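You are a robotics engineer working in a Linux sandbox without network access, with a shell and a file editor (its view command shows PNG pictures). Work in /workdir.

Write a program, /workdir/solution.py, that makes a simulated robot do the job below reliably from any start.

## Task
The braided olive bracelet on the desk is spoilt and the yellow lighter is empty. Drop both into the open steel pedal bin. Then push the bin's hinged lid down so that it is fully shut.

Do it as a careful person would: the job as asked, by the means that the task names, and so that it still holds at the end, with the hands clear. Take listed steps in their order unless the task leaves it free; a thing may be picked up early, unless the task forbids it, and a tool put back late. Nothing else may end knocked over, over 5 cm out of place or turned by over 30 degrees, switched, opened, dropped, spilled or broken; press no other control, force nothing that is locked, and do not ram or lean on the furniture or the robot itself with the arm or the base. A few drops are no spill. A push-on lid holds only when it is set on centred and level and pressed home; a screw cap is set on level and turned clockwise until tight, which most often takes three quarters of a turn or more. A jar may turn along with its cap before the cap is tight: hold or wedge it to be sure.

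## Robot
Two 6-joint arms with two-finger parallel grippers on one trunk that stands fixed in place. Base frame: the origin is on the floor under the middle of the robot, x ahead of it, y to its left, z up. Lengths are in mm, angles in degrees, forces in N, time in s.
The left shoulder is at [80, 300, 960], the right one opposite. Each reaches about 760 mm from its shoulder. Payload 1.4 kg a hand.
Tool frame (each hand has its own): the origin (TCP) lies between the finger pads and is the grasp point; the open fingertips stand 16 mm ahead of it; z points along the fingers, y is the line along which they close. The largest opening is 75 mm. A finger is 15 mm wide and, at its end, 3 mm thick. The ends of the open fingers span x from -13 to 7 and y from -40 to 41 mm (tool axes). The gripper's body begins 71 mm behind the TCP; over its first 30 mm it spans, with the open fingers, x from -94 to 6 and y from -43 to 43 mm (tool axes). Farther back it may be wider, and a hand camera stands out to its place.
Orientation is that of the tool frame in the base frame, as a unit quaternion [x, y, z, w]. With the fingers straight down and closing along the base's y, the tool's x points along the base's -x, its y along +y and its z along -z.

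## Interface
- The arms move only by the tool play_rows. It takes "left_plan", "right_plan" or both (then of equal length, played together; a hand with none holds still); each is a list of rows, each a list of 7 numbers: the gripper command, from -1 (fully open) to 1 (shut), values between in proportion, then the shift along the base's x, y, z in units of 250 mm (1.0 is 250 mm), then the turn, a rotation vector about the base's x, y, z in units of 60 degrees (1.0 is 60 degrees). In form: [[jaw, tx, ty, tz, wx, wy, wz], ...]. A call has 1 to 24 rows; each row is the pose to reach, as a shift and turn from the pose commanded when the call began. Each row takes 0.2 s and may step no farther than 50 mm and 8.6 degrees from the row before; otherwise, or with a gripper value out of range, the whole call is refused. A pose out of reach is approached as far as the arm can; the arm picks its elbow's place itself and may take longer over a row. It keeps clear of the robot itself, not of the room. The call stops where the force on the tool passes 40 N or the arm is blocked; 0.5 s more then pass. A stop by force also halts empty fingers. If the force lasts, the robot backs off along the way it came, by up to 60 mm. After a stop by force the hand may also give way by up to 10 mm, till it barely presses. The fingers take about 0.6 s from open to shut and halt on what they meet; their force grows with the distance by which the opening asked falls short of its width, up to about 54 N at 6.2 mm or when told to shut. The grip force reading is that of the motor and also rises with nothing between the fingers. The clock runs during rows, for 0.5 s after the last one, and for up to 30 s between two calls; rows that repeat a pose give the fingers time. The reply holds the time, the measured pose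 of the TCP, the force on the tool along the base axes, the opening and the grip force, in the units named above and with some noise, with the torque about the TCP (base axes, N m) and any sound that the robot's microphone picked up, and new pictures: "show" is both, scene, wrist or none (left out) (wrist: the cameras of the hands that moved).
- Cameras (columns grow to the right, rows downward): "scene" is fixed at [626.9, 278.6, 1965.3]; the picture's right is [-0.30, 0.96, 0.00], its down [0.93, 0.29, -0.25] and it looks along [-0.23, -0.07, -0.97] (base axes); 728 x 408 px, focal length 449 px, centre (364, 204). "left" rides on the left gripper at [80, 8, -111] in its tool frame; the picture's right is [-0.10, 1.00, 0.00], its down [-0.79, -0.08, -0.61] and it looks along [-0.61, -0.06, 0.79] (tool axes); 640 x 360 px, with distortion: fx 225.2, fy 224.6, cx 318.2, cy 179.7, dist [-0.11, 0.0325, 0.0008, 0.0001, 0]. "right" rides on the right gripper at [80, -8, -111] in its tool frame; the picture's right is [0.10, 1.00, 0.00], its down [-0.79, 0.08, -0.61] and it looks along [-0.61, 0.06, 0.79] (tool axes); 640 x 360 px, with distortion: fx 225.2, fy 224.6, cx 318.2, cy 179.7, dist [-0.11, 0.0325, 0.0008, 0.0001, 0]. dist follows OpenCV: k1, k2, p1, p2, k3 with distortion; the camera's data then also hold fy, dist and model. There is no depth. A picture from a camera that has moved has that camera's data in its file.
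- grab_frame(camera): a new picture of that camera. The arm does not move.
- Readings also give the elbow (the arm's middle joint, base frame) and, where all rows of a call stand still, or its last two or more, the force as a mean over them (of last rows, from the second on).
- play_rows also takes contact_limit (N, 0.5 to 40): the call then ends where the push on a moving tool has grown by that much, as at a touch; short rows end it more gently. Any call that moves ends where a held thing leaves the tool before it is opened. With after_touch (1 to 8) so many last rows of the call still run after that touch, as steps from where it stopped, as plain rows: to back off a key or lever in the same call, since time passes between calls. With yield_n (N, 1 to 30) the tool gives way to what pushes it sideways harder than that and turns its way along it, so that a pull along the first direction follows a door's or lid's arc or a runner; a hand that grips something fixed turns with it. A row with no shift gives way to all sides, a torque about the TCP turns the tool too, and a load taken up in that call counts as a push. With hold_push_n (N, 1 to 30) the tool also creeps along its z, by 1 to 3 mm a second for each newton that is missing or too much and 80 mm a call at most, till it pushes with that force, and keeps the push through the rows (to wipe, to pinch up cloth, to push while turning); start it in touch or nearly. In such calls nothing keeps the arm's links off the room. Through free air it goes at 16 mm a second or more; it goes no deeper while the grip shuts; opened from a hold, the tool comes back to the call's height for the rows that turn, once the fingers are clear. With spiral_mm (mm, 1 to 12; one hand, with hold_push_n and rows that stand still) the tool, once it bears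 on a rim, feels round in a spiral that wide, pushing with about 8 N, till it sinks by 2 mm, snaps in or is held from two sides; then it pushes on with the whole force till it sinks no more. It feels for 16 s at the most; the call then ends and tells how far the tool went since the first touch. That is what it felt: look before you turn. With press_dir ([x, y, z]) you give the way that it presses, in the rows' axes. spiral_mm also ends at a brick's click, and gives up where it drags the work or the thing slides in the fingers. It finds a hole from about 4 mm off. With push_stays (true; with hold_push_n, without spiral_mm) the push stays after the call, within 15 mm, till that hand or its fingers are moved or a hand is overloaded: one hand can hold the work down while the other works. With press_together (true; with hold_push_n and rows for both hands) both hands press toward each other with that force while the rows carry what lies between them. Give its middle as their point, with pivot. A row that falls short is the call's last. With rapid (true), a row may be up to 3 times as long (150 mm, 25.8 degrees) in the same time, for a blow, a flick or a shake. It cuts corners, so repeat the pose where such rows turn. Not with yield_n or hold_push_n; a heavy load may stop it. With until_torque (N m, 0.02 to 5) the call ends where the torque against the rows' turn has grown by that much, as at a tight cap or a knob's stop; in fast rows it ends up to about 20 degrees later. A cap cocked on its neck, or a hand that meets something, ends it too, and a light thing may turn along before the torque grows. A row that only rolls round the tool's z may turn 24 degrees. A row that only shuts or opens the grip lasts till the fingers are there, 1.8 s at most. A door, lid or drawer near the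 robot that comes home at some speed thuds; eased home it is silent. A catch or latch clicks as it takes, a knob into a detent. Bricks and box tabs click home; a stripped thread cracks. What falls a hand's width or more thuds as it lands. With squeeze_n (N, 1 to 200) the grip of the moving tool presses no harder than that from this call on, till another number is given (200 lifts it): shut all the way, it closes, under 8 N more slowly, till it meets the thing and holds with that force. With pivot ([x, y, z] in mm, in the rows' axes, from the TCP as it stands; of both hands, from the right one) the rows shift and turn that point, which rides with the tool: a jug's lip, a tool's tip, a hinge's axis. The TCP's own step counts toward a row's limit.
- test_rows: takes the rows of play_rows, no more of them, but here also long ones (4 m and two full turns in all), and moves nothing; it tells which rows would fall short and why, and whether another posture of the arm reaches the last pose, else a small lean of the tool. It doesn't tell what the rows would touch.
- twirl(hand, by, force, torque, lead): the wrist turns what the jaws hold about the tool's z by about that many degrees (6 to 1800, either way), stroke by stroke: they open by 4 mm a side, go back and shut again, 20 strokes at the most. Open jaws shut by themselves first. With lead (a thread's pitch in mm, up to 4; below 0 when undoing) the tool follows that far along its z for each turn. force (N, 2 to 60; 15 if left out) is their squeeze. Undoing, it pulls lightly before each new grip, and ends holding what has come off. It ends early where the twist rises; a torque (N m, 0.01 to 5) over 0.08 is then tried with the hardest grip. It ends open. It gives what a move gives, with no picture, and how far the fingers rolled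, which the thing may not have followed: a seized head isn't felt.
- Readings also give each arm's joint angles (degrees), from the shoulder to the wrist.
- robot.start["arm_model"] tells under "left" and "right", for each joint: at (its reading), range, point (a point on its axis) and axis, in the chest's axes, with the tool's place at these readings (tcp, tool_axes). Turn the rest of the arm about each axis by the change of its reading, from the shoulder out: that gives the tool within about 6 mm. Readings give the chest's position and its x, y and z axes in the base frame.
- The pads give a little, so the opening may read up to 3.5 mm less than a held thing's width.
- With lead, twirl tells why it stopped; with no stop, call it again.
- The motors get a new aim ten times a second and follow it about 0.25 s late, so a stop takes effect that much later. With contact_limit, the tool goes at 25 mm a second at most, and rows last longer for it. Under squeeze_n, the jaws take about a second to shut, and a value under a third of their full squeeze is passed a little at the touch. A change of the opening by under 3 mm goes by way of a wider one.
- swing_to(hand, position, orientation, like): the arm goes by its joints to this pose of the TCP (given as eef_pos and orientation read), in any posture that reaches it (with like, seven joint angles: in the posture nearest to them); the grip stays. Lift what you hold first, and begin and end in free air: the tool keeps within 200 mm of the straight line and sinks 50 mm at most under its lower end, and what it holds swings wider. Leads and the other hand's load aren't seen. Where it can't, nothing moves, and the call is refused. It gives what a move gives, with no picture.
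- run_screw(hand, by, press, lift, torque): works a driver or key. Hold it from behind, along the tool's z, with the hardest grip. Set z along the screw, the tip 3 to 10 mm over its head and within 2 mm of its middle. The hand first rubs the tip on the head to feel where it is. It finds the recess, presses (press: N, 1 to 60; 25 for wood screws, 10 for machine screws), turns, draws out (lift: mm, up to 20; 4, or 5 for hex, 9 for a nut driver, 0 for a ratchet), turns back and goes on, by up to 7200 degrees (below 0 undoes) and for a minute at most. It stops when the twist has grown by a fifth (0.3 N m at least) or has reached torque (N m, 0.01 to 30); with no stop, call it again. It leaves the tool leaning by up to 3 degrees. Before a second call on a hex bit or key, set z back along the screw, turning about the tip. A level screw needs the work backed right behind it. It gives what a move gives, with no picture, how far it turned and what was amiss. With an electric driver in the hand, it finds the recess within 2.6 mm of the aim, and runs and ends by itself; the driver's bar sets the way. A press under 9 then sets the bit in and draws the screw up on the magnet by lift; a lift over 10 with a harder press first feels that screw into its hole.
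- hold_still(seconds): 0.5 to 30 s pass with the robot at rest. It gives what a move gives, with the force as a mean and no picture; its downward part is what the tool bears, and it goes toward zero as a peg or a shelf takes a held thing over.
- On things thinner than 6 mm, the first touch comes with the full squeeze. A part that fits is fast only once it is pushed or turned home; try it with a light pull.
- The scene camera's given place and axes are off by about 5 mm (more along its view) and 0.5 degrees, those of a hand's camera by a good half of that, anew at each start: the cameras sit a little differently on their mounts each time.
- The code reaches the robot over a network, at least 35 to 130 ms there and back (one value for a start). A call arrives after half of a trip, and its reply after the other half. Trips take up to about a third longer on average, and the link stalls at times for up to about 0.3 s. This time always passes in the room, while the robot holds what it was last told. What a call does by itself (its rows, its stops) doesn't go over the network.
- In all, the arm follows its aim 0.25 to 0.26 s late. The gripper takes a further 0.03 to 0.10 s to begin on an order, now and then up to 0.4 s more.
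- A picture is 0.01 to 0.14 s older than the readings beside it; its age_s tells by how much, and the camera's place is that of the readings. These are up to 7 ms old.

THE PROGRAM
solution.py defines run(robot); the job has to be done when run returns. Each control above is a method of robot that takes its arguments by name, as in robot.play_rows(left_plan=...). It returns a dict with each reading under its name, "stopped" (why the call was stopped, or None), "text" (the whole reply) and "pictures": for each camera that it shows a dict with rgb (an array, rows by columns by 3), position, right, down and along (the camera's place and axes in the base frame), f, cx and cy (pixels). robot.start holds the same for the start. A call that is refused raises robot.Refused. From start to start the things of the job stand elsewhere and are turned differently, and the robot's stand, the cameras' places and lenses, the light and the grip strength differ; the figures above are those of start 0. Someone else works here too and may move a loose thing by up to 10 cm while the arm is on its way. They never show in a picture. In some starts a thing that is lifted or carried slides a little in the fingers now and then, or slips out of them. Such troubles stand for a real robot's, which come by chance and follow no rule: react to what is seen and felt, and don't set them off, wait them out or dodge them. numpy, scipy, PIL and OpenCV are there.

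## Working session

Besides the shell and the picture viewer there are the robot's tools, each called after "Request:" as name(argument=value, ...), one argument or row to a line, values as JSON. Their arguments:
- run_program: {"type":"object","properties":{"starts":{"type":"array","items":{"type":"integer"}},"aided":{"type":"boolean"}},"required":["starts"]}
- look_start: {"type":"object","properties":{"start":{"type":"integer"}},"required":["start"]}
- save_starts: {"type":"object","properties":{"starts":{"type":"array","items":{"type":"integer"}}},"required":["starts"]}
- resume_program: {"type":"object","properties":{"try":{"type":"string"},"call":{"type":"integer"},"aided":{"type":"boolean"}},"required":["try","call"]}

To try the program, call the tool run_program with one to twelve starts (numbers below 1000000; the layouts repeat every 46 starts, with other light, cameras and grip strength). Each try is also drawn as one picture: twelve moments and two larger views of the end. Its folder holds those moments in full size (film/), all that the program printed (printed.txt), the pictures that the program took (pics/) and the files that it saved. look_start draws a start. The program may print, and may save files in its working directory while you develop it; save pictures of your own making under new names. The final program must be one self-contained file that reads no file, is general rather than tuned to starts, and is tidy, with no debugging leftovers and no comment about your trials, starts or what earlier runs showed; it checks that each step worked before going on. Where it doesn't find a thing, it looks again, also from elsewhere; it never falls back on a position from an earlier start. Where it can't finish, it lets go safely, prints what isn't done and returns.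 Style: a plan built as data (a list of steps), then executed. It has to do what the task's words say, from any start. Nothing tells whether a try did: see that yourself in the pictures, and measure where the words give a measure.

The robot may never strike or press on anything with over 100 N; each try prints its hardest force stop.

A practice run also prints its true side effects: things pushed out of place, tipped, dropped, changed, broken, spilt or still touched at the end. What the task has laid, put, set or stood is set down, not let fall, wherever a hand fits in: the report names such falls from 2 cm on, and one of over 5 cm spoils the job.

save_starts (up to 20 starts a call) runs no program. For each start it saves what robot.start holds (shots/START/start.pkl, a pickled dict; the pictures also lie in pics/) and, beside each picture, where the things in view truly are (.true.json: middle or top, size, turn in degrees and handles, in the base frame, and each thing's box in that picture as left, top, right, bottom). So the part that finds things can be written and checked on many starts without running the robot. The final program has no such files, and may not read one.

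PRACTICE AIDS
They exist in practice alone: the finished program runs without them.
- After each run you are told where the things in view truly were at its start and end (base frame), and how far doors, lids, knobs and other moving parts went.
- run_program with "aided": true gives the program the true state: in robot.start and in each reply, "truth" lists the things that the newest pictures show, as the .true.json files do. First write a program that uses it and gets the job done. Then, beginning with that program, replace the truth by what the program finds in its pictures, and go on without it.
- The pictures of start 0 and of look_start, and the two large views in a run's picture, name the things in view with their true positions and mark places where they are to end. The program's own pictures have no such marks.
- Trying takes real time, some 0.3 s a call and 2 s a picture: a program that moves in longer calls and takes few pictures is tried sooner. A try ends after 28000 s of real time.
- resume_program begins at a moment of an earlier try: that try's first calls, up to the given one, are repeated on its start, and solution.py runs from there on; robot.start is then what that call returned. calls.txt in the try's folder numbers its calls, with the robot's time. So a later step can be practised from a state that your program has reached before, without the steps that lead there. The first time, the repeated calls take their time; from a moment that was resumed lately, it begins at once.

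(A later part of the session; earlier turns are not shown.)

```bash
cd /workdir/dev; cat parts/40_plan.py
```

```text
# ---------------------------------------------------------------- keeping clear

FINGER_BALLS = 6
LEAST_ROOM, GOOD_ROOM = 18.0, 60.0
TOUCH_FORCE = 5.0


class World:
    """What the arms have to keep clear of, as far as it has been seen."""

    def __init__(self):
        self.bin = None
        self.hinge_azimuth = None
        self.opening = LID_OPEN
        self.spool = None

    def travel_floor(self):
        """The height over which a hand may travel: above the spool while its place is unknown."""
        return RIM_Z if self.spool is not None else DESK_Z + SPOOL_H

    def lid_distance(self, points, opening):
        hinge, across, outward = lid_frame(self.bin, self.hinge_azimuth, opening)
        local = (points - hinge) @ np.array([across, np.cross(across, outward), outward]).T
        radial, height = np.hypot(local[..., 0] - BIN_R, local[..., 1]), local[..., 2]
        beyond = np.stack([radial - BIN_R - 2, np.maximum(-height, height - lid_top(radial))], -1)
        return np.minimum(box_distance(beyond), box_distance(np.abs(local - TAB_MIDDLE) - TAB_HALF))

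    def bottom_in_sight(self, places, frames):
        """The share of the bin's bottom that a hand's camera sees from each of these tool poses."""
        bottom = at_height(self.bin, BOTTOM_Z) + np.vstack([circle(90, 10), circle(45, 5)])
        camera = (places + frames @ CAMERA)[:, None]
        rays = bottom - camera
        at_rim = camera + rays * (RIM_Z - camera[..., 2:]) / rays[..., 2:]
        right, down, depth = np.moveaxis(rays @ frames @ CAMERA_AXES.T, -1, 0)
        in_picture = (np.abs(right) < 1.3 * depth) & (down > -0.75 * depth) & (down < 0.3 * depth)
        off_fingers = (down < -0.15 * depth) | (np.abs(right) > 0.5 * depth)
        return (in_picture & off_fingers & (norm((at_rim - self.bin)[..., :2]) < MOUTH_R - 10)).mean(1)

    def distance(self, points, other_arm):
        """Distance from points to the robot's chest and other arm, the bin's body and the spool."""
        nearest = box_distance(np.abs(points - CHEST_MIDDLE) - CHEST_HALF)
        for centre, radius, top in ((self.bin, BIN_R, RIM_Z), (self.spool, SPOOL_R, DESK_Z + SPOOL_H)):
            if centre is not None:
                beyond = np.stack([norm(points[..., :2] - centre[:2]) - radius, points[..., 2] - top], -1)
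                nearest = np.minimum(nearest, box_distance(beyond))
        low, high = points.reshape(-1, 3).min(0), points.reshape(-1, 3).max(0)
        for centre, radius in zip(*other_arm):
            if norm(centre - np.clip(centre, low, high)) < radius + 2 * GOOD_ROOM:
                nearest = np.minimum(nearest, norm(points - centre) - radius)
        return nearest


def crowding(room):
    """A cost that grows as the free room round the arm shrinks."""
    return (np.maximum(GOOD_ROOM - room, 0) / 15) ** 2


def strain(arm, joints):
    """A cost that grows near the joints' limits."""
    return (np.maximum(15 - arm.slack(joints), 0) / 12) ** 2


def through(corners, per_leg):
    """Evenly spaced points along the legs between corners (on the last axis but one)."""
    part = np.arange(per_leg)[:, None] / per_leg
    legs = corners[..., :-1, None, :] * (1 - part) + corners[..., 1:, None, :] * part
    legs = legs.reshape(*corners.shape[:-2], -1, corners.shape[-1])
    return np.concatenate([legs, corners[..., -1:, :]], -2)


def plan_path(arm, start, goal, room_at):
    """A short path of joint angles with room to spare, by way of two corners; None if none is found."""
    room_ends = room_at(np.array([start, goal]))

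    def rate(paths):
        place, _, (_, _, _, wrist, _) = arm.forward(paths)
        steps = norm(np.diff(place, axis=-2)) + 1.5 * norm(np.diff(paths, axis=-2))
        run = np.concatenate([0 * steps[..., :1], steps.cumsum(-1)], -1)
        room = room_at(paths)
        needed = np.minimum(LEAST_ROOM, np.minimum(room_ends[0] - 3 + 0.08 * run,
                                                   room_ends[1] - 3 + 0.08 * (run[..., -1:] - run)))
        folded = 130 - dot(wrist - arm.base, heading(paths[..., 0]))
        fault = np.maximum(np.maximum(needed - room, folded).max(-1), 0)
        tight = crowding(room)
        cost = run[..., -1] + (steps * (tight[..., 1:] + tight[..., :-1]) / 4).sum(-1)
        return cost + 300 * fault, fault

    def path_via(corners, per_leg):
        ends = np.broadcast_to(start, corners[..., :1, :].shape), np.broadcast_to(goal, corners[..., :1, :].shape)
        return through(np.concatenate([ends[0], corners, ends[1]], -2), per_leg)

    straight = start + (goal - start) * np.array([[1 / 3], [2 / 3]])
    if room_at(path_via(straight, 20)).min() >= min(GOOD_ROOM - 15, room_ends.min() - 1):
        if rate(path_via(straight, 20))[1] == 0:
            return path_via(straight, 60)
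    random = np.random.default_rng(0)
    for width in (15.0, 30.0, 50.0):
        middle, spread, best = straight, width, straight
        for _ in range(12):
            corners = np.clip(middle + spread * random.normal(size=(160, 2, 6)), arm.low, arm.high)
            corners[0] = best
            elite = corners[np.argsort(rate(path_via(corners, 10))[0])[:16]]
            middle, spread, best = elite.mean(0), 0.3 * spread + 0.7 * elite.std(0) + 0.3, elite[0]
        if rate(path_via(best, 40))[1] < 3:
            return path_via(best, 60)
    return None


# ---------------------------------------------------------------- moving

class Body:
    """The robot: its latest readings, its views and its moves."""

    def __init__(self, robot, world):
        self.robot, self.world = robot, world
        self.reading = robot.start
        self.arms = {hand: Arm(robot.start, hand) for hand in HANDS}
        self.opening = dict.fromkeys(HANDS, FULL_GAP)
        self.load = dict.fromkeys(HANDS)

    def pose(self, hand):
        return (np.array(self.reading[f"{hand}_eef_pos"]),
                Rotation.from_quat(self.reading[f"{hand}_orientation"]).as_matrix())

    def joints(self, hand):
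        return self.arms[hand].inverse(*self.pose(hand))

    def gap(self, hand):
        return self.reading[f"{hand}_finger_gap"]

    def balls(self, hand):
        return self.arms[hand].body(self.joints(hand), hand_balls(self.gap(hand)))

    def view(self, camera, picture=None):
        """A new (or the given) picture of the scene camera or of a hand's camera."""
        picture = picture or self.robot.grab_frame(camera=camera)["pictures"][camera]
        if camera in HANDS:
            return View(picture, hidden_by_hand(*self.pose(camera), self.gap(camera)))
        hiders = [part for hand in HANDS for part in hidden_by_balls(*self.balls(hand))]
        return View(picture, hiders + [CHEST_MIDDLE + box_corners(-CHEST_HALF, CHEST_HALF)])

    def room(self, hand, joints, floor, gap=None, opening=None, touching=False):
        """Free room round the arm and its load; the fingers may be touching the floor or the lid."""
        arm = self.arms[hand]
        balls = hand_balls(self.gap(hand) if gap is None else gap)
        if self.load[hand] is not None:
            balls = np.vstack([balls, self.load[hand]])
        centres, radii = arm.body(joints, balls)
        surfaces = centres[..., 2] - floor
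        if self.world.bin is not None:
            opening = self.world.opening if opening is None else opening
            surfaces = np.minimum(surfaces, self.world.lid_distance(centres, opening))
        if touching:
            surfaces[..., :FINGER_BALLS] = np.inf
        other = self.balls(HANDS[1 - HANDS.index(hand)])
        room = np.minimum(surfaces, self.world.distance(centres, other)) - radii
        on_hand = centres[..., :len(balls), :]
        for upper_arm in np.moveaxis(centres[..., -3:, :], -2, 0):
            own = norm(on_hand - upper_arm[..., None, :]) - balls[:, 3] - radii[-1]
            room[..., :len(balls)] = np.minimum(room[..., :len(balls)], own + 20)
        return room.min(-1)

    def play(self, hand, rows, **options):
        jaw = 1 - 2 * self.opening[hand] / FULL_GAP
        plan = [[float(v) for v in (jaw, *shift / 250, *turn / 60)] for shift, turn in rows]
        self.reading = self.robot.play_rows(**{f"{hand}_plan": plan}, **options)
        return self.reading["stopped"]

    def follow(self, hand, places, frames, step=35.0, **options):
        """Move through closely spaced poses; tells why the robot stopped, if it did."""
        pace = np.maximum(norm(np.diff(places, axis=0)) / step, norm(turn_between(frames[:-1], frames[1:])) / 6)
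        run = np.concatenate([[0], pace.cumsum()])
        marks = np.linspace(0, run[-1], int(np.ceil(run[-1])) + 1)[1:]
        left = list(np.searchsorted(run, marks - 1e-6)) or [len(places) - 1]
        while left:
            place, frame = self.pose(hand)
            rows, last = [], np.zeros((2, 3))
            while left and len(rows) < 20 and norm(last[1]) < 120:
                aim = np.array([places[left[0]] - place, turn_between(frame, frames[left[0]])])
                part = min(1.0, 1 / max(norm(aim[0] - last[0]) / 48, norm(aim[1] - last[1]) / 8.4, 1e-6))
                last = last + part * (aim - last)
                rows.append(last)
                if part == 1:
                    left.pop(0)
            stopped = self.play(hand, rows, **options)
            if stopped or (self.load[hand] is not None and self.gap(hand) < EMPTY_GAP):
                return stopped or "the load is gone"
        return None

    def move(self, hand, place, frame=None, step=25.0, **options):
        """Move the tool in a straight line."""
        from_place, from_frame = self.pose(hand)
        turn = turn_between(from_frame, from_frame if frame is None else frame)
        part = np.linspace(0, 1, 200)[:, None]
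        frames = Rotation.from_rotvec(part * turn, degrees=True).as_matrix() @ from_frame
        return self.follow(hand, from_place + part * (place - from_place), frames, step, **options)

    def settle(self, hand, place, frame, within):
        """Move to a pose near by and make up for the joints' lag until the tool is there."""
        for _ in range(4):
            at_place, at_frame = self.pose(hand)
            off, turn = place - at_place, norm(turn_between(at_frame, frame))
            if norm(off[:2]) < within and abs(off[2]) < 9 and turn < max(3, within / 2):
                return None
            stopped = self.move(hand, place, frame)
            if stopped:
                return stopped
        return None

    def touch_down(self, hand, place, frame, within):
        """Lower the tool step by step until it bears on something; tells if that is at the place's height."""
        for _ in range(8):
            height = self.pose(hand)[0][2]
            if self.reading[f"{hand}_contact_force"][2] > TOUCH_FORCE or height < place[2] - within + 2:
                break
            self.move(hand, at_height(place, max(height - 12, place[2] - within)), frame, step=6)
        return self.pose(hand)[0][2] < place[2] + within

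    def travel(self, hand, goal, step=35.0):
        """Go to the given joint angles round everything in the way."""
        arm, floor = self.arms[hand], self.world.travel_floor()
        path = plan_path(arm, self.joints(hand), goal, lambda joints: self.room(hand, joints, floor))
        if path is None:
            raise Trouble(f"the {hand} arm has no free way")
        places, frames, _ = arm.forward(path)
        return self.follow(hand, places, frames, step) or self.settle(hand, places[-1], frames[-1], 12)

    def set_fingers(self, hand, gap):
        self.opening[hand] = gap
        self.play(hand, np.zeros((2, 2, 3)))

    def shake(self, hand):
        self.play(hand, [(rise * UP, 0 * UP) for rise in (20, 0, 20, 0, 0)])

    def cheapest(self, hand, stages, cost, room_of):
        """Of candidates, each a row of poses (stages), the index of the best that is in reach and free."""
        arm = self.arms[hand]
        joints = np.array([arm.inverse(places, frames) for places, frames in stages])
        smooth = np.abs(np.diff(joints, axis=0)).max((0, 2), initial=0) < 60
        usable = np.flatnonzero((arm.slack(joints).min(0) > 0) & smooth)
        if not len(usable):
            return None, np.inf
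        joints = joints[:, usable]
        room = np.min([room_of(stage, at) for stage, at in enumerate(joints)], axis=0)
        total = cost[usable] + strain(arm, joints).max(0) + crowding(room)
        total[room < LEAST_ROOM / 2] = np.inf
        best = total.argmin()
        return (usable[best], total[best]) if np.isfinite(total[best]) else (None, np.inf)
```

```bash
cd /workdir/dev; cat parts/50_job.py
```

```text
# ---------------------------------------------------------------- the things to throw away

@dataclass(frozen=True)
class Thing:
    """A thing lying on the desk. Its grips and outline are given in its own level frame."""
    name: str
    on_desk: Pattern
    in_bin: Pattern
    width: float
    height: float
    grips: np.ndarray
    outline: np.ndarray
    most_skew: float
    easy_cant: float

    @staticmethod
    def placed(points, sighting):
        along = heading(sighting.yaw)
        return sighting.place + points[:, :1] * along + points[:, 1:2] * np.cross(UP, along)

    def grips_at(self, sighting):
        """Where it can be pinched, and the azimuth in which it runs there."""
        return self.placed(self.grips, sighting), sighting.yaw + self.grips[:, 2]


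def ring_points(count):
    a = np.linspace(0, 2 * np.pi, count, endpoint=False)
    tangent = np.stack([-np.sin(a), np.cos(a)], -1) * RING_AXES
    return np.column_stack([np.stack([np.cos(a), np.sin(a)], -1) * RING_AXES, bearing(tangent)])


THE_BRACELET = Thing("olive bracelet", BRACELET, BRACELET_IN_BIN, width=11, height=25,
                     grips=ring_points(36), outline=ring_points(12), most_skew=30, easy_cant=10)
THE_LIGHTER = Thing("yellow lighter", LIGHTER, LIGHTER_IN_BIN, width=24, height=12,
                    grips=np.array([[5.0, 0.0, 0.0]]), outline=np.array([[-28.0, 0.0], [0.0, 0.0], [28.0, 0.0]]),
                    most_skew=45, easy_cant=6)

PADS = np.array([0.0, 0.0, 10.0])
WORK_MIDDLE, WORK_HALF = np.array([400.0, 100.0]), 750.0
OVER_MOUTH = 65.0


@dataclass
class Grasp:
    hand: str
    frame: np.ndarray
    gap: float
    skew: float
    down: np.ndarray
    near: np.ndarray
    hover: np.ndarray


# ---------------------------------------------------------------- the job

class Job:
    def __init__(self, robot):
        self.world = World()
        self.body = Body(robot, self.world)
        self.resting = set()
        self.holding = None

    # -- looking

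    def nearest_hand(self, point):
        return min(HANDS, key=lambda hand: norm(point - self.body.arms[hand].base))

    def look_from(self, hand, places, frames, cost):
        """Go to the best of these poses; the hand camera's view, or None if it gets to none."""
        arm, floor = self.body.arms[hand], self.world.travel_floor()
        best, _ = self.body.cheapest(hand, [(places, frames)], cost, lambda _, q: self.body.room(hand, q, floor))
        if best is None:
            return None
        self.take_turn(hand)
        try:
            self.body.travel(hand, arm.inverse(places[best], frames[best]))
        except Trouble:
            return None
        return self.body.view(hand)

    def look_at(self, point):
        """Bring a hand's camera high over the point."""
        hand = self.nearest_hand(point)
        aside, lean, slant, height = grid(range(-60, 61, 20), range(-10, 51, 10), (0, 12, 24, 36, 46),
                                          (1040, 1080, 1120, 1160, 1200))
        azimuth = bearing(point - self.body.arms[hand].base) + aside
        frames = tool_frame(azimuth, lean)
        back = (height - point[2]) * np.tan(np.radians(slant))
        camera = at_height(point, 0) + height[:, None] * UP - back[:, None] * heading(azimuth)
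        off_middle = np.abs(slant - lean - 17)
        cost = (slant / 20) ** 2 + (aside / 60) ** 2 + ((1200 - height) / 70) ** 2 + (off_middle / 7) ** 4
        cost[off_middle > 12] = np.inf
        return self.look_from(hand, camera - frames @ CAMERA, frames, cost)

    def look_for(self, pattern, spots, refuted=()):
        """Search the scene picture, then look at the spots in turn. Gives a sighting and its view."""
        view = None
        while True:
            scene = self.body.view("scene")
            for place in refuted:
                scene.hide(place + circle(pattern.radius * 0.7))
            sighting = search(scene, pattern, WORK_MIDDLE, WORK_HALF)
            if sighting:
                return sighting, scene
            if view is None:
                spots = spots[np.argsort(scene.shows(spots, 60), kind="stable")]
            else:
                sighting = search(view, pattern, spots[0], 260)
                if sighting:
                    return sighting, view
                spots = spots[1:][~view.shows(spots, 45)[1:]]
            view = None
            while len(spots) and (view := self.look_at(spots[0])) is None:
                spots = spots[1:]
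            if view is None:
                return None, None

    def desk_spots(self, first):
        """Places in reach that the scene picture doesn't show to be off the desk, nearest to the first in front."""
        x, y = grid(np.arange(100, 801, 140), np.arange(-600, 901, 140))
        spots = np.column_stack([x, y, np.full_like(x, DESK_Z)])
        reach = np.min([norm(spots[:, :2] - arm.base[:2]) for arm in self.body.arms.values()], axis=0)
        spots = spots[(reach > 200) & (reach < 720)]
        layers, free = self.body.view("scene").sample(spots[:, None] + circle(60))
        wood = ((layers[..., 2] > 0.1) & (free > 0.5)).any(1)
        if not wood.any():
            return spots
        to_desk = norm(spots[:, None] - spots[wood]).min(1)
        order = np.argsort(norm(spots[:, :2] - first[:2]) + 3 * to_desk)
        return spots[order][(wood | ((to_desk < 300) & (free.mean(1) < 0.6)))[order]]

    def note_bin(self, view, centre, half, moved=0.0):
        """Take the open bin's place and hinge from the view, if it lies at least so far from the old one."""
        sighting = search(view, OPEN_BIN, centre, half)
        if sighting and norm(sighting.place[:2] - centre[:2]) >= moved:
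            azimuths = np.arange(0, 360, 2.0)
            self.world.bin = sighting.place
            self.world.hinge_azimuth = azimuths[rate_hinges(view, sighting.place, azimuths).argmax()]
        return sighting is not None

    def note_spool(self, near):
        """Find the spool, which stands tall enough to be hit, if it is anywhere about the place."""
        if self.world.spool is None:
            outward = bearing(near - self.body.arms[self.nearest_hand(near)].base)
            around = at_height(near, SPOOL.z) + 120 * heading(outward + np.array([0, -60, 60, -120, 120, 180]))
            sighting, _ = self.look_for(SPOOL, around)
            self.world.spool = sighting.place if sighting else None

    def poses_over_bin(self, hand, point, shorts, heights):
        """Tool poses that bring a point of the tool frame over the bin, and what each costs."""
        aside, lean, roll, short, height = grid(range(-40, 41, 20), range(-10, 81, 10), range(-90, 91, 30),
                                                shorts, heights)
        toward = bearing(self.world.bin - self.body.arms[hand].base)
        frames = tool_frame(toward + aside, lean) @ Rotation.from_euler("z", roll[:, None], degrees=True).as_matrix()
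        middle = self.world.bin - 12 * heading(self.world.hinge_azimuth)
        places = middle - short[:, None] * heading(toward) + height[:, None] * UP - frames @ point
        cost = ((lean / 40) ** 2 + (short / (0.4 * max(shorts))) ** 2 + ((height - min(heights)) / 60) ** 2
                + (norm(turn_between(self.body.pose(hand)[1], frames)) / 120) ** 2)
        return places, frames, cost

    def shows_in_bin(self, view, thing):
        view.hide(self.world.bin + circle(MOUTH_R, 24), invert=True)
        return search(view, thing.in_bin, self.world.bin, BIN_R) is not None

    def look_in_bin(self, thing):
        """Whether a hand's camera, brought over the bin, finds the thing on its bottom."""
        hand = self.nearest_hand(self.world.bin)
        places, frames, cost = self.poses_over_bin(hand, CAMERA, (0, 30, 60, 90), (130, 170, 210))
        view = self.look_from(hand, places, frames, cost + 20 * (1 - self.world.bottom_in_sight(places, frames)))
        return view is not None and self.shows_in_bin(view, thing)

    # -- resting

    def rest(self, hand):
        """Fold the arm up near its shoulder, clear of the bin."""
        if hand in self.resting:
            return
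        arm, floor = self.body.arms[hand], self.world.travel_floor()
        swing, radius, height = grid(np.arange(0, 76, 15), (230, 270), (960, 990))
        azimuth = swing * np.sign(arm.base[1])
        places = at_height(arm.base, 0) + radius[:, None] * heading(azimuth) + height[:, None] * UP
        frames = tool_frame(azimuth, 10 + 0 * azimuth)
        cost = (swing / 40) ** 2
        if self.world.bin is not None:
            cost += (np.maximum(340 - norm(places[:, :2] - self.world.bin[:2]), 0) / 30) ** 2
        best, _ = self.body.cheapest(hand, [(places, frames)], cost, lambda _, q: self.body.room(hand, q, floor))
        if best is not None:
            for _ in range(2):
                if not self.body.travel(hand, arm.inverse(places[best], frames[best])):
                    self.resting.add(hand)
                    return
        raise Trouble(f"the {hand} arm cannot get out of the way")

    def take_turn(self, hand):
        """One hand works at a time; the other waits out of its way."""
        self.rest(HANDS[1 - HANDS.index(hand)])
        self.resting.discard(hand)

    # -- picking up

    def choose_grasp(self, thing, sighting, view, hovering=None):
        """The most upright pinch across the thing that is in reach and clear of its neighbours."""
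        points, azimuths = thing.grips_at(sighting)
        many = len(points) > 1
        index, skew, flip, lean, cant = grid(
            range(0, len(points), 2), np.arange(-thing.most_skew, thing.most_skew + 1, 15 if many else 5), (0, 180),
            np.arange(-24, 43, 6 if many else 3), np.arange(-15, 16, 5 if many else 3))
        index = index.astype(int)
        frames = tool_frame(azimuths[index] + skew + flip, lean, cant)
        slant = np.radians(np.abs(skew))
        gaps = np.minimum(thing.width / np.cos(slant) + 20 * np.tan(slant) + 32, FULL_GAP)
        down = points[index] - frames @ PADS
        down[:, 2] = DESK_Z - TIP * frames[:, 2, 2] + gaps / 2 * np.abs(frames[:, 2, 1])
        near = down + (thing.height + 20) * UP
        rise = self.world.travel_floor() + 50 - (DESK_Z + thing.height + 20)
        hover = near + rise * frames[:, :, 2] / frames[:, 2:, 2]
        cost = (skew / 25) ** 2 + (lean / 30) ** 2 + (cant / thing.easy_cant) ** 2
        for side in (-1, 1):
            beside = points + side * (thing.width / 2 + 22) * heading(azimuths + 90)
            cost += 8 * view.clutter(beside, 13)[index]
        stages = [(down, frames), (near, frames), ((near + hover) / 2, frames), (hover, frames)]
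        options = []
        for hand in [hovering] if hovering else HANDS:
            place, frame = self.body.pose(hand)
            turn = norm(turn_between(frame, frames))
            change = ramp(turn, 0, 60) + ramp(norm(hover - place), 0, 80) if hovering else (turn / 120) ** 2
            best, total = self.body.cheapest(hand, stages, cost + change, lambda _, q, hand=hand: self.body.room(
                hand, q, DESK_Z - 25, gap=gaps.mean(), touching=True))
            if best is not None:
                options.append((total + 4 * (hand != self.nearest_hand(sighting.place)), hand, best))
        if not options:
            raise NotThere(f"no hand can take hold of the {thing.name} where it was seen")
        _, hand, k = min(options)
        return Grasp(hand, frames[k], gaps[k], skew[k], down[k], near[k], hover[k])

    def hover(self, grasp):
        if not self.holding:
            self.body.opening[grasp.hand] = grasp.gap
        if self.body.travel(grasp.hand, self.body.arms[grasp.hand].inverse(grasp.hover, grasp.frame)):
            raise Trouble("the arm met something on its way")

    def come_over(self, thing, sighting, view):
        """Come over the thing and look again until the hand stands right for what it sees."""
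        grasp = self.choose_grasp(thing, sighting, view)
        hand = grasp.hand
        self.take_turn(hand)
        self.hover(grasp)
        for _ in range(3):
            view = self.body.view(hand)
            sighting = search(view, thing.on_desk, sighting.place, 150)
            if sighting is None:
                raise NotThere(f"the {thing.name} is not where it was seen")
            grasp = self.choose_grasp(thing, sighting, view, hand)
            place, frame = self.body.pose(hand)
            if norm(grasp.hover - place) < 35 and norm(turn_between(frame, grasp.frame)) < 20:
                break
            self.hover(grasp)
        return grasp, sighting

    def misfit(self, thing, grasp, sighting):
        """Look closely: the new sighting, the level shift from the pads to its grip, and that across the gap."""
        sighting = search(self.body.view(grasp.hand), thing.on_desk, sighting.place, 50, sighting.yaw)
        if sighting is None:
            raise Trouble(f"the {thing.name} is no longer under the hand")
        place, frame = self.body.pose(grasp.hand)
        points, azimuths = thing.grips_at(sighting)
        shifts = (points - place - frame @ PADS) * [1, 1, 0]
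        k = norm(shifts).argmin()
        skew = wrap(bearing(frame[:, 1]) - 90 - azimuths[k], 180)
        if norm(shifts[k]) > 40 or abs(skew) > abs(grasp.skew) + 25:
            raise Trouble(f"the {thing.name} has moved")
        return sighting, shifts[k], abs(shifts[k] @ frame[:, 1])

    def close_in(self, thing, grasp, sighting):
        """Bring the open fingers down on both sides of the thing, checking by sight on the way."""
        body, hand = self.body, grasp.hand
        body.opening[hand] = grasp.gap
        near = grasp.near
        for _ in range(4):
            if body.settle(hand, near, grasp.frame, 6):
                raise Trouble("the hand met something on its way down")
            sighting, shift, across = self.misfit(thing, grasp, sighting)
            near = at_height(body.pose(hand)[0] + shift, near[2])
            down = at_height(near, grasp.down[2])
            joints = body.arms[hand].inverse(np.array([near, down]), np.array([grasp.frame] * 2))
            if body.room(hand, joints, DESK_Z - 25, touching=True).min() < 0:
                raise Trouble(f"the hand has no room round the {thing.name}")
            if across < 7 and norm(shift) < 14:
                break
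        if not body.touch_down(hand, down, grasp.frame, 8):
            raise Trouble("the fingers don't get down to the desk")
        sighting, shift, across = self.misfit(thing, grasp, sighting)
        if across > 14 or norm(shift) > 28:
            raise Trouble(f"the {thing.name} is not between the fingers")
        return sighting, shift

    def withdraw(self, grasp):
        """Straight up off the desk, then back along the fingers."""
        body, hand = self.body, grasp.hand
        place = body.pose(hand)[0]
        if place[2] < grasp.near[2] - 5:
            body.move(hand, at_height(place, grasp.near[2] + 8), step=10)
        body.move(hand, grasp.hover, grasp.frame)

    def holds(self, thing, hand):
        return EMPTY_GAP < self.body.gap(hand) < 1.6 * thing.width + 12

    def pick_up(self, thing, sighting, view):
        body = self.body
        grasp, sighting = self.come_over(thing, sighting, view)
        hand = grasp.hand
        try:
            sighting, shift = self.close_in(thing, grasp, sighting)
            body.set_fingers(hand, 0)
            if not self.holds(thing, hand):
                body.set_fingers(hand, grasp.gap)
                raise Trouble(f"the fingers have missed the {thing.name}")
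            place, frame = body.pose(hand)
            outline = thing.placed(thing.outline, sighting) - shift
            body.load[hand] = np.column_stack([(outline - place) @ frame, np.full(len(outline), 16.0)])
            self.holding = grasp
        finally:
            self.withdraw(grasp)

    # -- dropping

    def choose_drop(self, hand):
        """Joint angles that hold the load low over the bin, so that it falls clear of the fingers."""
        middle = self.body.load[hand][:, :3].mean(0)
        places, frames, cost = self.poses_over_bin(hand, middle, (0, 15, 30, 45), (45, 75, 105, 135))
        hanging = np.maximum(-frames[:, 2, :2] @ middle[:2] - 20, 0)
        cost += (hanging / 6) ** 2 + (frames[:, 2, 1] / 0.6) ** 4 + 1 - self.world.bottom_in_sight(places, frames)
        best, _ = self.body.cheapest(hand, [(places, frames)], cost,
                                     lambda _, q: self.body.room(hand, q, RIM_Z - 15, gap=FULL_GAP))
        if best is None:
            raise Trouble("the hand cannot get over the bin")
        return self.body.arms[hand].inverse(places[best], frames[best])

    def load_place(self, hand):
        place, frame = self.body.pose(hand)
        return place + frame @ self.body.load[hand][:, :3].mean(0)

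    def off_bin(self, point):
        return norm((point - self.world.bin)[:2])

    def let_go(self, gap):
        hand, self.holding = self.holding.hand, None
        self.body.load[hand] = None
        self.body.set_fingers(hand, gap)

    def put_back(self):
        """Lay what is held down where it was taken."""
        grasp = self.holding
        if grasp is not None:
            if self.body.gap(grasp.hand) > EMPTY_GAP:
                self.hover(grasp)
                self.body.move(grasp.hand, grasp.near, grasp.frame)
                self.body.touch_down(grasp.hand, grasp.down, grasp.frame, 8)
                self.let_go(grasp.gap)
                self.withdraw(grasp)
            else:
                self.let_go(grasp.gap)

    def carry_to_bin(self, thing):
        """Carry the thing over the bin and let it fall. Gives the place where it left the hand."""
        body, hand = self.body, self.holding.hand
        self.note_bin(body.view("scene"), self.world.bin, 120, moved=25)
        for _ in range(4):
            where = self.load_place(hand)
            if body.gap(hand) < EMPTY_GAP or self.off_bin(where) < OVER_MOUTH:
                self.let_go(FULL_GAP)
                return where
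            body.travel(hand, self.choose_drop(hand), step=30)
        raise Trouble("the hand doesn't get over the bin")

    def has_landed(self, thing, hand):
        """Whether the thing is seen on the bin's bottom, from where the hand is or from a better place."""
        if self.shows_in_bin(self.body.view(hand), thing):
            return True
        self.body.shake(hand)
        return self.look_in_bin(thing)

    # -- shutting the lid

    def choose_push(self):
        """The hand, and its poses from behind the open lid to the top of the shut one."""
        world = self.world
        openings = np.array([LID_OPEN, LID_OPEN, 80, 65, 50, 35, 20, 8, 0])
        off_lid = np.array([50, 0, 0, 0, 0, 0, 0, 0, 0])
        radius, aside, turn, lean_from, lean_to = grid((140, 170, 200), (-40, 0, 40), range(-60, 61, 20),
                                                       range(20, 81, 15), range(10, 71, 10))
        top = lid_top(np.hypot(radius - BIN_R, aside))
        options = []
        for hand in HANDS:
            azimuth = bearing(world.bin - self.body.arms[hand].base) + turn
            stages, facing = [], []
            for opening, off in zip(openings, off_lid):
                hinge, across, outward = lid_frame(world.bin, world.hinge_azimuth, opening)
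                tips = (hinge + radius[:, None] * across + aside[:, None] * np.cross(across, outward)
                        + (top + off)[:, None] * outward)
                frames = tool_frame(azimuth, lean_to + (lean_from - lean_to) * opening / LID_OPEN)
                stages.append((tips - TIP * frames[:, :, 2], frames))
                facing.append(-frames[:, :, 2] @ outward)
            cost = (3 * (1 - np.min(facing, axis=0)) ** 2 + (aside / 50) ** 2 + ((radius - 190) / 60) ** 2
                    + (lean_to / 60) ** 2 + (turn / 80) ** 2)
            best, total = self.body.cheapest(hand, stages, cost, lambda k, q, hand=hand: self.body.room(
                hand, q, RIM_Z - 15, gap=0, opening=openings[k], touching=True))
            if best is not None:
                options.append((total, hand, np.array([p[best] for p, _ in stages]),
                                np.array([f[best] for _, f in stages])))
        if not options:
            raise Trouble("no hand can get behind the lid")
        return min(options, key=lambda option: option[0])[1:]

    def push_lid(self):
        """Push the lid over from behind and follow it down. Tells whether the fingers felt it lie shut."""
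        body = self.body
        hand, places, frames = self.choose_push()
        arm = body.arms[hand]
        joints = arm.inverse(places, frames)
        self.take_turn(hand)
        body.set_fingers(hand, 0)
        if body.travel(hand, joints[0]):
            return False
        if body.follow(hand, *arm.forward(through(joints[:-1], 20))[:2], step=12):
            return False
        down = body.touch_down(hand, places[-1], frames[-1], 15)
        self.world.opening = 0.0
        body.move(hand, places[-3], frames[-3])
        return down

    # -- the steps of the plan

    def find_bin(self):
        for hand, camera in ((None, "scene"), ("left", "scene"), ("right", "scene"), (None, "left"), (None, "right")):
            if hand:
                self.rest(hand)
            if self.note_bin(self.body.view(camera), WORK_MIDDLE, WORK_HALF):
                break
        else:
            raise Trouble("the open bin is not to be seen")
        for hand in HANDS:
            centres, _ = self.body.balls(hand)
            if norm(centres[:, :2] - self.world.bin[:2]).min() < BIN_R:
                self.rest(hand)
        scene = self.body.view("scene")
        self.note_bin(scene, self.world.bin, 40)
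        spool = search(scene, SPOOL, WORK_MIDDLE, WORK_HALF)
        self.world.spool = spool.place if spool else None

    def throw_away(self, thing):
        last_seen, over_bin, refuted = self.world.bin, False, []
        for _ in range(8):
            sighting, view = self.look_for(thing.on_desk, self.desk_spots(last_seen), refuted)
            if sighting is None:
                if over_bin:
                    return
                raise Trouble(f"the {thing.name} is not to be seen on the desk")
            last_seen = sighting.place
            try:
                self.note_spool(sighting.place)
                self.pick_up(thing, sighting, view)
                hand = self.holding.hand
                last_seen, refuted = self.carry_to_bin(thing), []
                over_bin = self.off_bin(last_seen) < OVER_MOUTH
                if self.off_bin(last_seen) < 2 * BIN_R and self.has_landed(thing, hand):
                    return
                print(f"Looking again: the {thing.name} is not seen in the bin.")
            except Trouble as trouble:
                print(f"Trying again: {trouble}.")
                self.put_back()
                if isinstance(trouble, NotThere):
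                    refuted.append(sighting.place)
        raise Trouble(f"the {thing.name} could not be brought to the bin")

    def shut_lid(self):
        felt_shut = False
        for pushes_left in (3, 2, 1, 0):
            self.clear_hands()
            if self.note_bin(self.body.view("scene"), self.world.bin, 120):
                self.world.opening = LID_OPEN
            elif felt_shut:
                return
            if pushes_left:
                felt_shut = self.push_lid()
        raise Trouble("the lid does not lie fully shut")

    def clear_hands(self):
        self.put_back()
        for hand in HANDS:
            self.rest(hand)


PLAN = [
    ("find the open bin", Job.find_bin, ()),
    ("drop the olive bracelet into the bin", Job.throw_away, (THE_BRACELET,)),
    ("drop the yellow lighter into the bin", Job.throw_away, (THE_LIGHTER,)),
    ("push the bin's lid shut", Job.shut_lid, ()),
    ("take the hands clear", Job.clear_hands, ()),
]


def run(robot):
    job = Job(robot)
    for number, (name, step, arguments) in enumerate(PLAN):
        try:
            step(job, *arguments)
        except (Trouble, robot.Refused) as trouble:
            print(f"Stopped: {trouble}.")
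            print("Not done: " + "; ".join(later[0] for later in PLAN[number:]) + ".")
            with suppress(Trouble, robot.Refused):
                job.clear_hands()
            return
        print(f"Done: {name}.")
```

```bash
cd /workdir/dev; cat parts/90_debug.py; echo ------; cat summ.py; echo ------; cat show.py; echo -----; cat off.py; echo -----; cat common.py; echo ----; cat vt.py; echo; ls /workdir; ls /workdir/shots | wc -l; ls /workdir/tries 2>/dev/null | tail -30
```

```text
import pickle, time
_run, _search, _print, _f = run, search, print, None
def _p(*a):
    global _f
    _f = _f or open('dbg.txt', 'w'); _print(*a, file=_f, flush=True)
def print(*a):
    _p(*a)
    if not a[0].startswith('Done'): _print(*a)
class _Spy:
    def __init__(s, r): s._r = r; s.start = r.start; s.Refused = r.Refused; s.log = [('start', {}, r.start)]; s.n = 0
    def __getattr__(s, name):
        def call(**k):
            import sys
            r = getattr(s._r, name)(**k); s.log.append((name, k, r)); s.n += 1
            f = sys._getframe(1); names = []
            while f is not None:
                if f.f_code.co_name not in ('play', 'follow', '<module>', 'run', 'call'): names.append(f.f_code.co_name)
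                if f.f_code.co_name == 'run': break
                f = f.f_back
            if name == 'play_rows':
                h = 'left' if 'left_plan' in k else 'right'
                _p('  #%d t=%.0f %s n=%d %s %s gap %.1f F%s %s %s' % (s.n, r['time_s'], h[0], len(k[h + '_plan']), '<'.join(names[:3]), np.round(r[h + '_eef_pos']).astype(int).tolist(), r[h + '_finger_gap'], np.round(r[h + '_contact_force']).astype(int).tolist(), (r['stopped'] or '')[:110], [str(x)[:60] + ':' + str(v)[:80] for x, v in r.items() if x == 'heard' or 'reach' in x]))
            else: _p('  #%d %s %s %s' % (s.n, name, k, '<'.join(names[:3])))
            return r
        return call
def search(view, pattern, centre, half, yaw=None):
    import dataclasses
    f = _search(view, dataclasses.replace(pattern, enough=-1), centre, half, yaw)
    _p('     see', pattern.rate.__name__[5:], f.place.round().tolist(), round(f.yaw), '%.2f' % f.score)
    return f if f.score >= pattern.enough else None
_cg = Job.choose_grasp
def _choose(self, *a):
    g = _cg(self, *a); q = self.body.arms[g.hand].inverse(g.down, g.frame)
    _p('     grasp', g.hand, g.down.round().tolist(), 'az %d lean %d cant %d skew %d gap %d' % (bearing(g.frame[:, 1]) - 90, np.degrees(np.arcsin(-g.frame[2, 0])), np.degrees(np.arcsin(g.frame[2, 1])), g.skew, g.gap), q.round().tolist(), 'room %d' % self.body.room(g.hand, q, DESK_Z - 25, gap=g.gap, touching=True))
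    return g
Job.choose_grasp = _choose
_td = Body.touch_down
def _touch(self, hand, place, frame, within):
    r = _td(self, hand, place, frame, within); _p('     touch', r, (self.pose(hand)[0] - place).round().tolist(), 'Fz', self.reading[hand + '_contact_force'][2]); return r
Body.touch_down = _touch
_lg = Job.let_go
def _let_go(self, gap):
    h = self.holding.hand; f = self.body.pose(h)[1]
    _p('     letgo', 'held' if self.body.gap(h) > 2 else 'SLIPPED', self.load_place(h).round().tolist(), 'off %d lean %d yz %.2f' % (self.off_bin(self.load_place(h)), np.degrees(np.arccos(-f[2, 2])), f[2, 1])); _lg(self, gap)
Job.let_go = _let_go
def run(robot):
    spy = _Spy(robot); t = time.process_time()
    try: _run(spy)
    finally:
        pickle.dump(spy.log, open('log.pkl', 'wb')); _p('cpu %.0f' % (time.process_time() - t))
------
import sys,glob,re
for run in sorted(glob.glob('/workdir/runs/'+sys.argv[1])):
    print('==',run.split('/')[-1]); out=[]
    for l in open(run+'/dbg.txt'):
        l=l.strip()
        if l.startswith('#'):
            if 'stopped' in l or 'reach' in l: out.append('\n  '+l[:150]+'\n  ')
            elif 'look_from' in l and 'grab' in l: out.append('LOOK')
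            elif 'set_fingers<pick_up' in l: out.append('GAP'+re.findall(r'gap (\S+)',l)[0])
            last=l
        elif l.startswith('see'):
            m=re.match(r'see (\S+) \[(.*?), (.*?), .*\] (\S+) (\S+)',l); n=m[1]
            n={'bracelet':'br','lighter':'li','bracelet_in_bin':'brIN','lighter_in_bin':'liIN'}.get(n,n)
            cam='S' if "'scene'" in last else 'w'
            out.append('%s.%s(%d,%d)%s'%(cam,n,float(m[2]),float(m[3]),m[5]))
        elif l.startswith('grasp'):
            m=re.search(r'grasp (\w).*lean (\S+) cant (\S+) skew (\S+).*room (\S+)',l); out.append('G%s[l%s c%s s%s r%s]'%m.groups())
        elif l.startswith('Done'): out.append('\n  ')
        else: out.append('<'+l+'>')
    print('  '+' '.join(out))
------
import sys,pickle
from vt import *
# usage: show.py out cols run:idx run:idx ...
def pic(run,i):
    log=pickle.load(open(f'/workdir/runs/{run}/log.pkl','rb'))
    n,k,r=log[i]; cam=k['camera']; return log,r,cam
if __name__=='__main__':
    ims=[]
    for a in sys.argv[3:]:
        run,i=a.split(':'); log,r,cam=pic(run,int(i))
        im=r['pictures'][cam]['rgb']
        if len(sys.argv[1])>1 and sys.argv[1].endswith('g'): im=(255*(im/255.)**0.5).astype(np.uint8)
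        ims.append(lab(im,a))
    sheet(ims,int(sys.argv[2]),f'/workdir/view/{sys.argv[1]}.png')
-----
import sys,time
from common import *
exec(''.join(open(f).read() for f in sorted(glob.glob('/workdir/dev/parts/[1-5]*.py'))))
class R: pass
def ctr(t): return np.array(t['centre'],float)
def mkjob(s,rest=True):
    d,_=load(s); T=truth(s); r=R(); r.start=d; j=Job(r); w=j.world
    w.bin=at_height(ctr(T['pedal bin']),RIM_Z); w.hinge_azimuth=float(bearing(ctr(T['pedal bin lid'])-w.bin))
    w.spool=at_height(ctr(T['olive spool']),SPOOL.z) if 'olive spool' in T else None
    j.body.reading=dict(d)
    if rest:
        def travel(hand,goal,step=0):
            p,f,_=j.body.arms[hand].forward(goal); j.body.reading[hand+'_eef_pos']=p; j.body.reading[hand+'_orientation']=Rotation.from_matrix(f).as_quat()
        j.body.travel=travel
        for h in HANDS: j.rest(h)
    return j,d,T
class NoView:
    def clutter(s,p,r): return np.zeros(len(p))
-----
import pickle, json, numpy as np, cv2, glob, os
def load(s):
    d=pickle.load(open(f'/workdir/shots/{s}/start.pkl','rb'))
    t={}
    for c in ('scene','left','right'):
        for th in json.load(open(f'/workdir/shots/{s}/pics/000_{c}.true.json'))['things']:
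            t.setdefault(th['name'],th)
    return d,t
def starts(): return sorted(int(os.path.basename(p)) for p in glob.glob('/workdir/shots/*'))
def sheet(ims,cols,fn):
    h=max(i.shape[0] for i in ims); w=max(i.shape[1] for i in ims)
    rows=(len(ims)+cols-1)//cols
    S=np.zeros((rows*h,cols*w,3),np.uint8)
    for k,i in enumerate(ims):
        S[k//cols*h:k//cols*h+i.shape[0],k%cols*w:k%cols*w+i.shape[1]]=i
    cv2.imwrite(fn,S[...,::-1])
def lab(im,t):
    im=np.ascontiguousarray(im).copy(); cv2.putText(im,str(t),(5,20),0,0.7,(255,0,0),2); return im
_T={}
def truth(s):
    if not _T:
        for k in starts(): _T.setdefault(k%46,{}).update(load(k)[1])
    return _T[s%46]
BR='olive bracelet with the bare white core'
----
import sys,time
from common import *
exec(''.join(open('/workdir/dev/parts/'+f).read() for f in ('10_head.py','20_arm.py','30_vision.py')))
def pose(r,h): return np.array(r[h+'_eef_pos']),Rotation.from_quat(r[h+'_orientation']).as_matrix()
def mkview(d,r,cam):
    if cam=='scene':
        hid=[CHEST_MIDDLE+box_corners(-CHEST_HALF,CHEST_HALF)]
        for h in HANDS:
            a=Arm(d,h); hid+=hidden_by_balls(*a.body(a.inverse(*pose(r,h)),hand_balls(r[h+'_finger_gap'])))
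    else: hid=hidden_by_hand(*pose(r,cam),r[cam+'_finger_gap'])
    return View(r['pictures'][cam],hid)
def masked(v): 
    im=v.picture['rgb'].copy(); im[v.free<.5]=im[v.free<.5]*0.6+np.array([0,0,100]); return im

dev
pics
runs
shots
solution.py
start0
view
99
```

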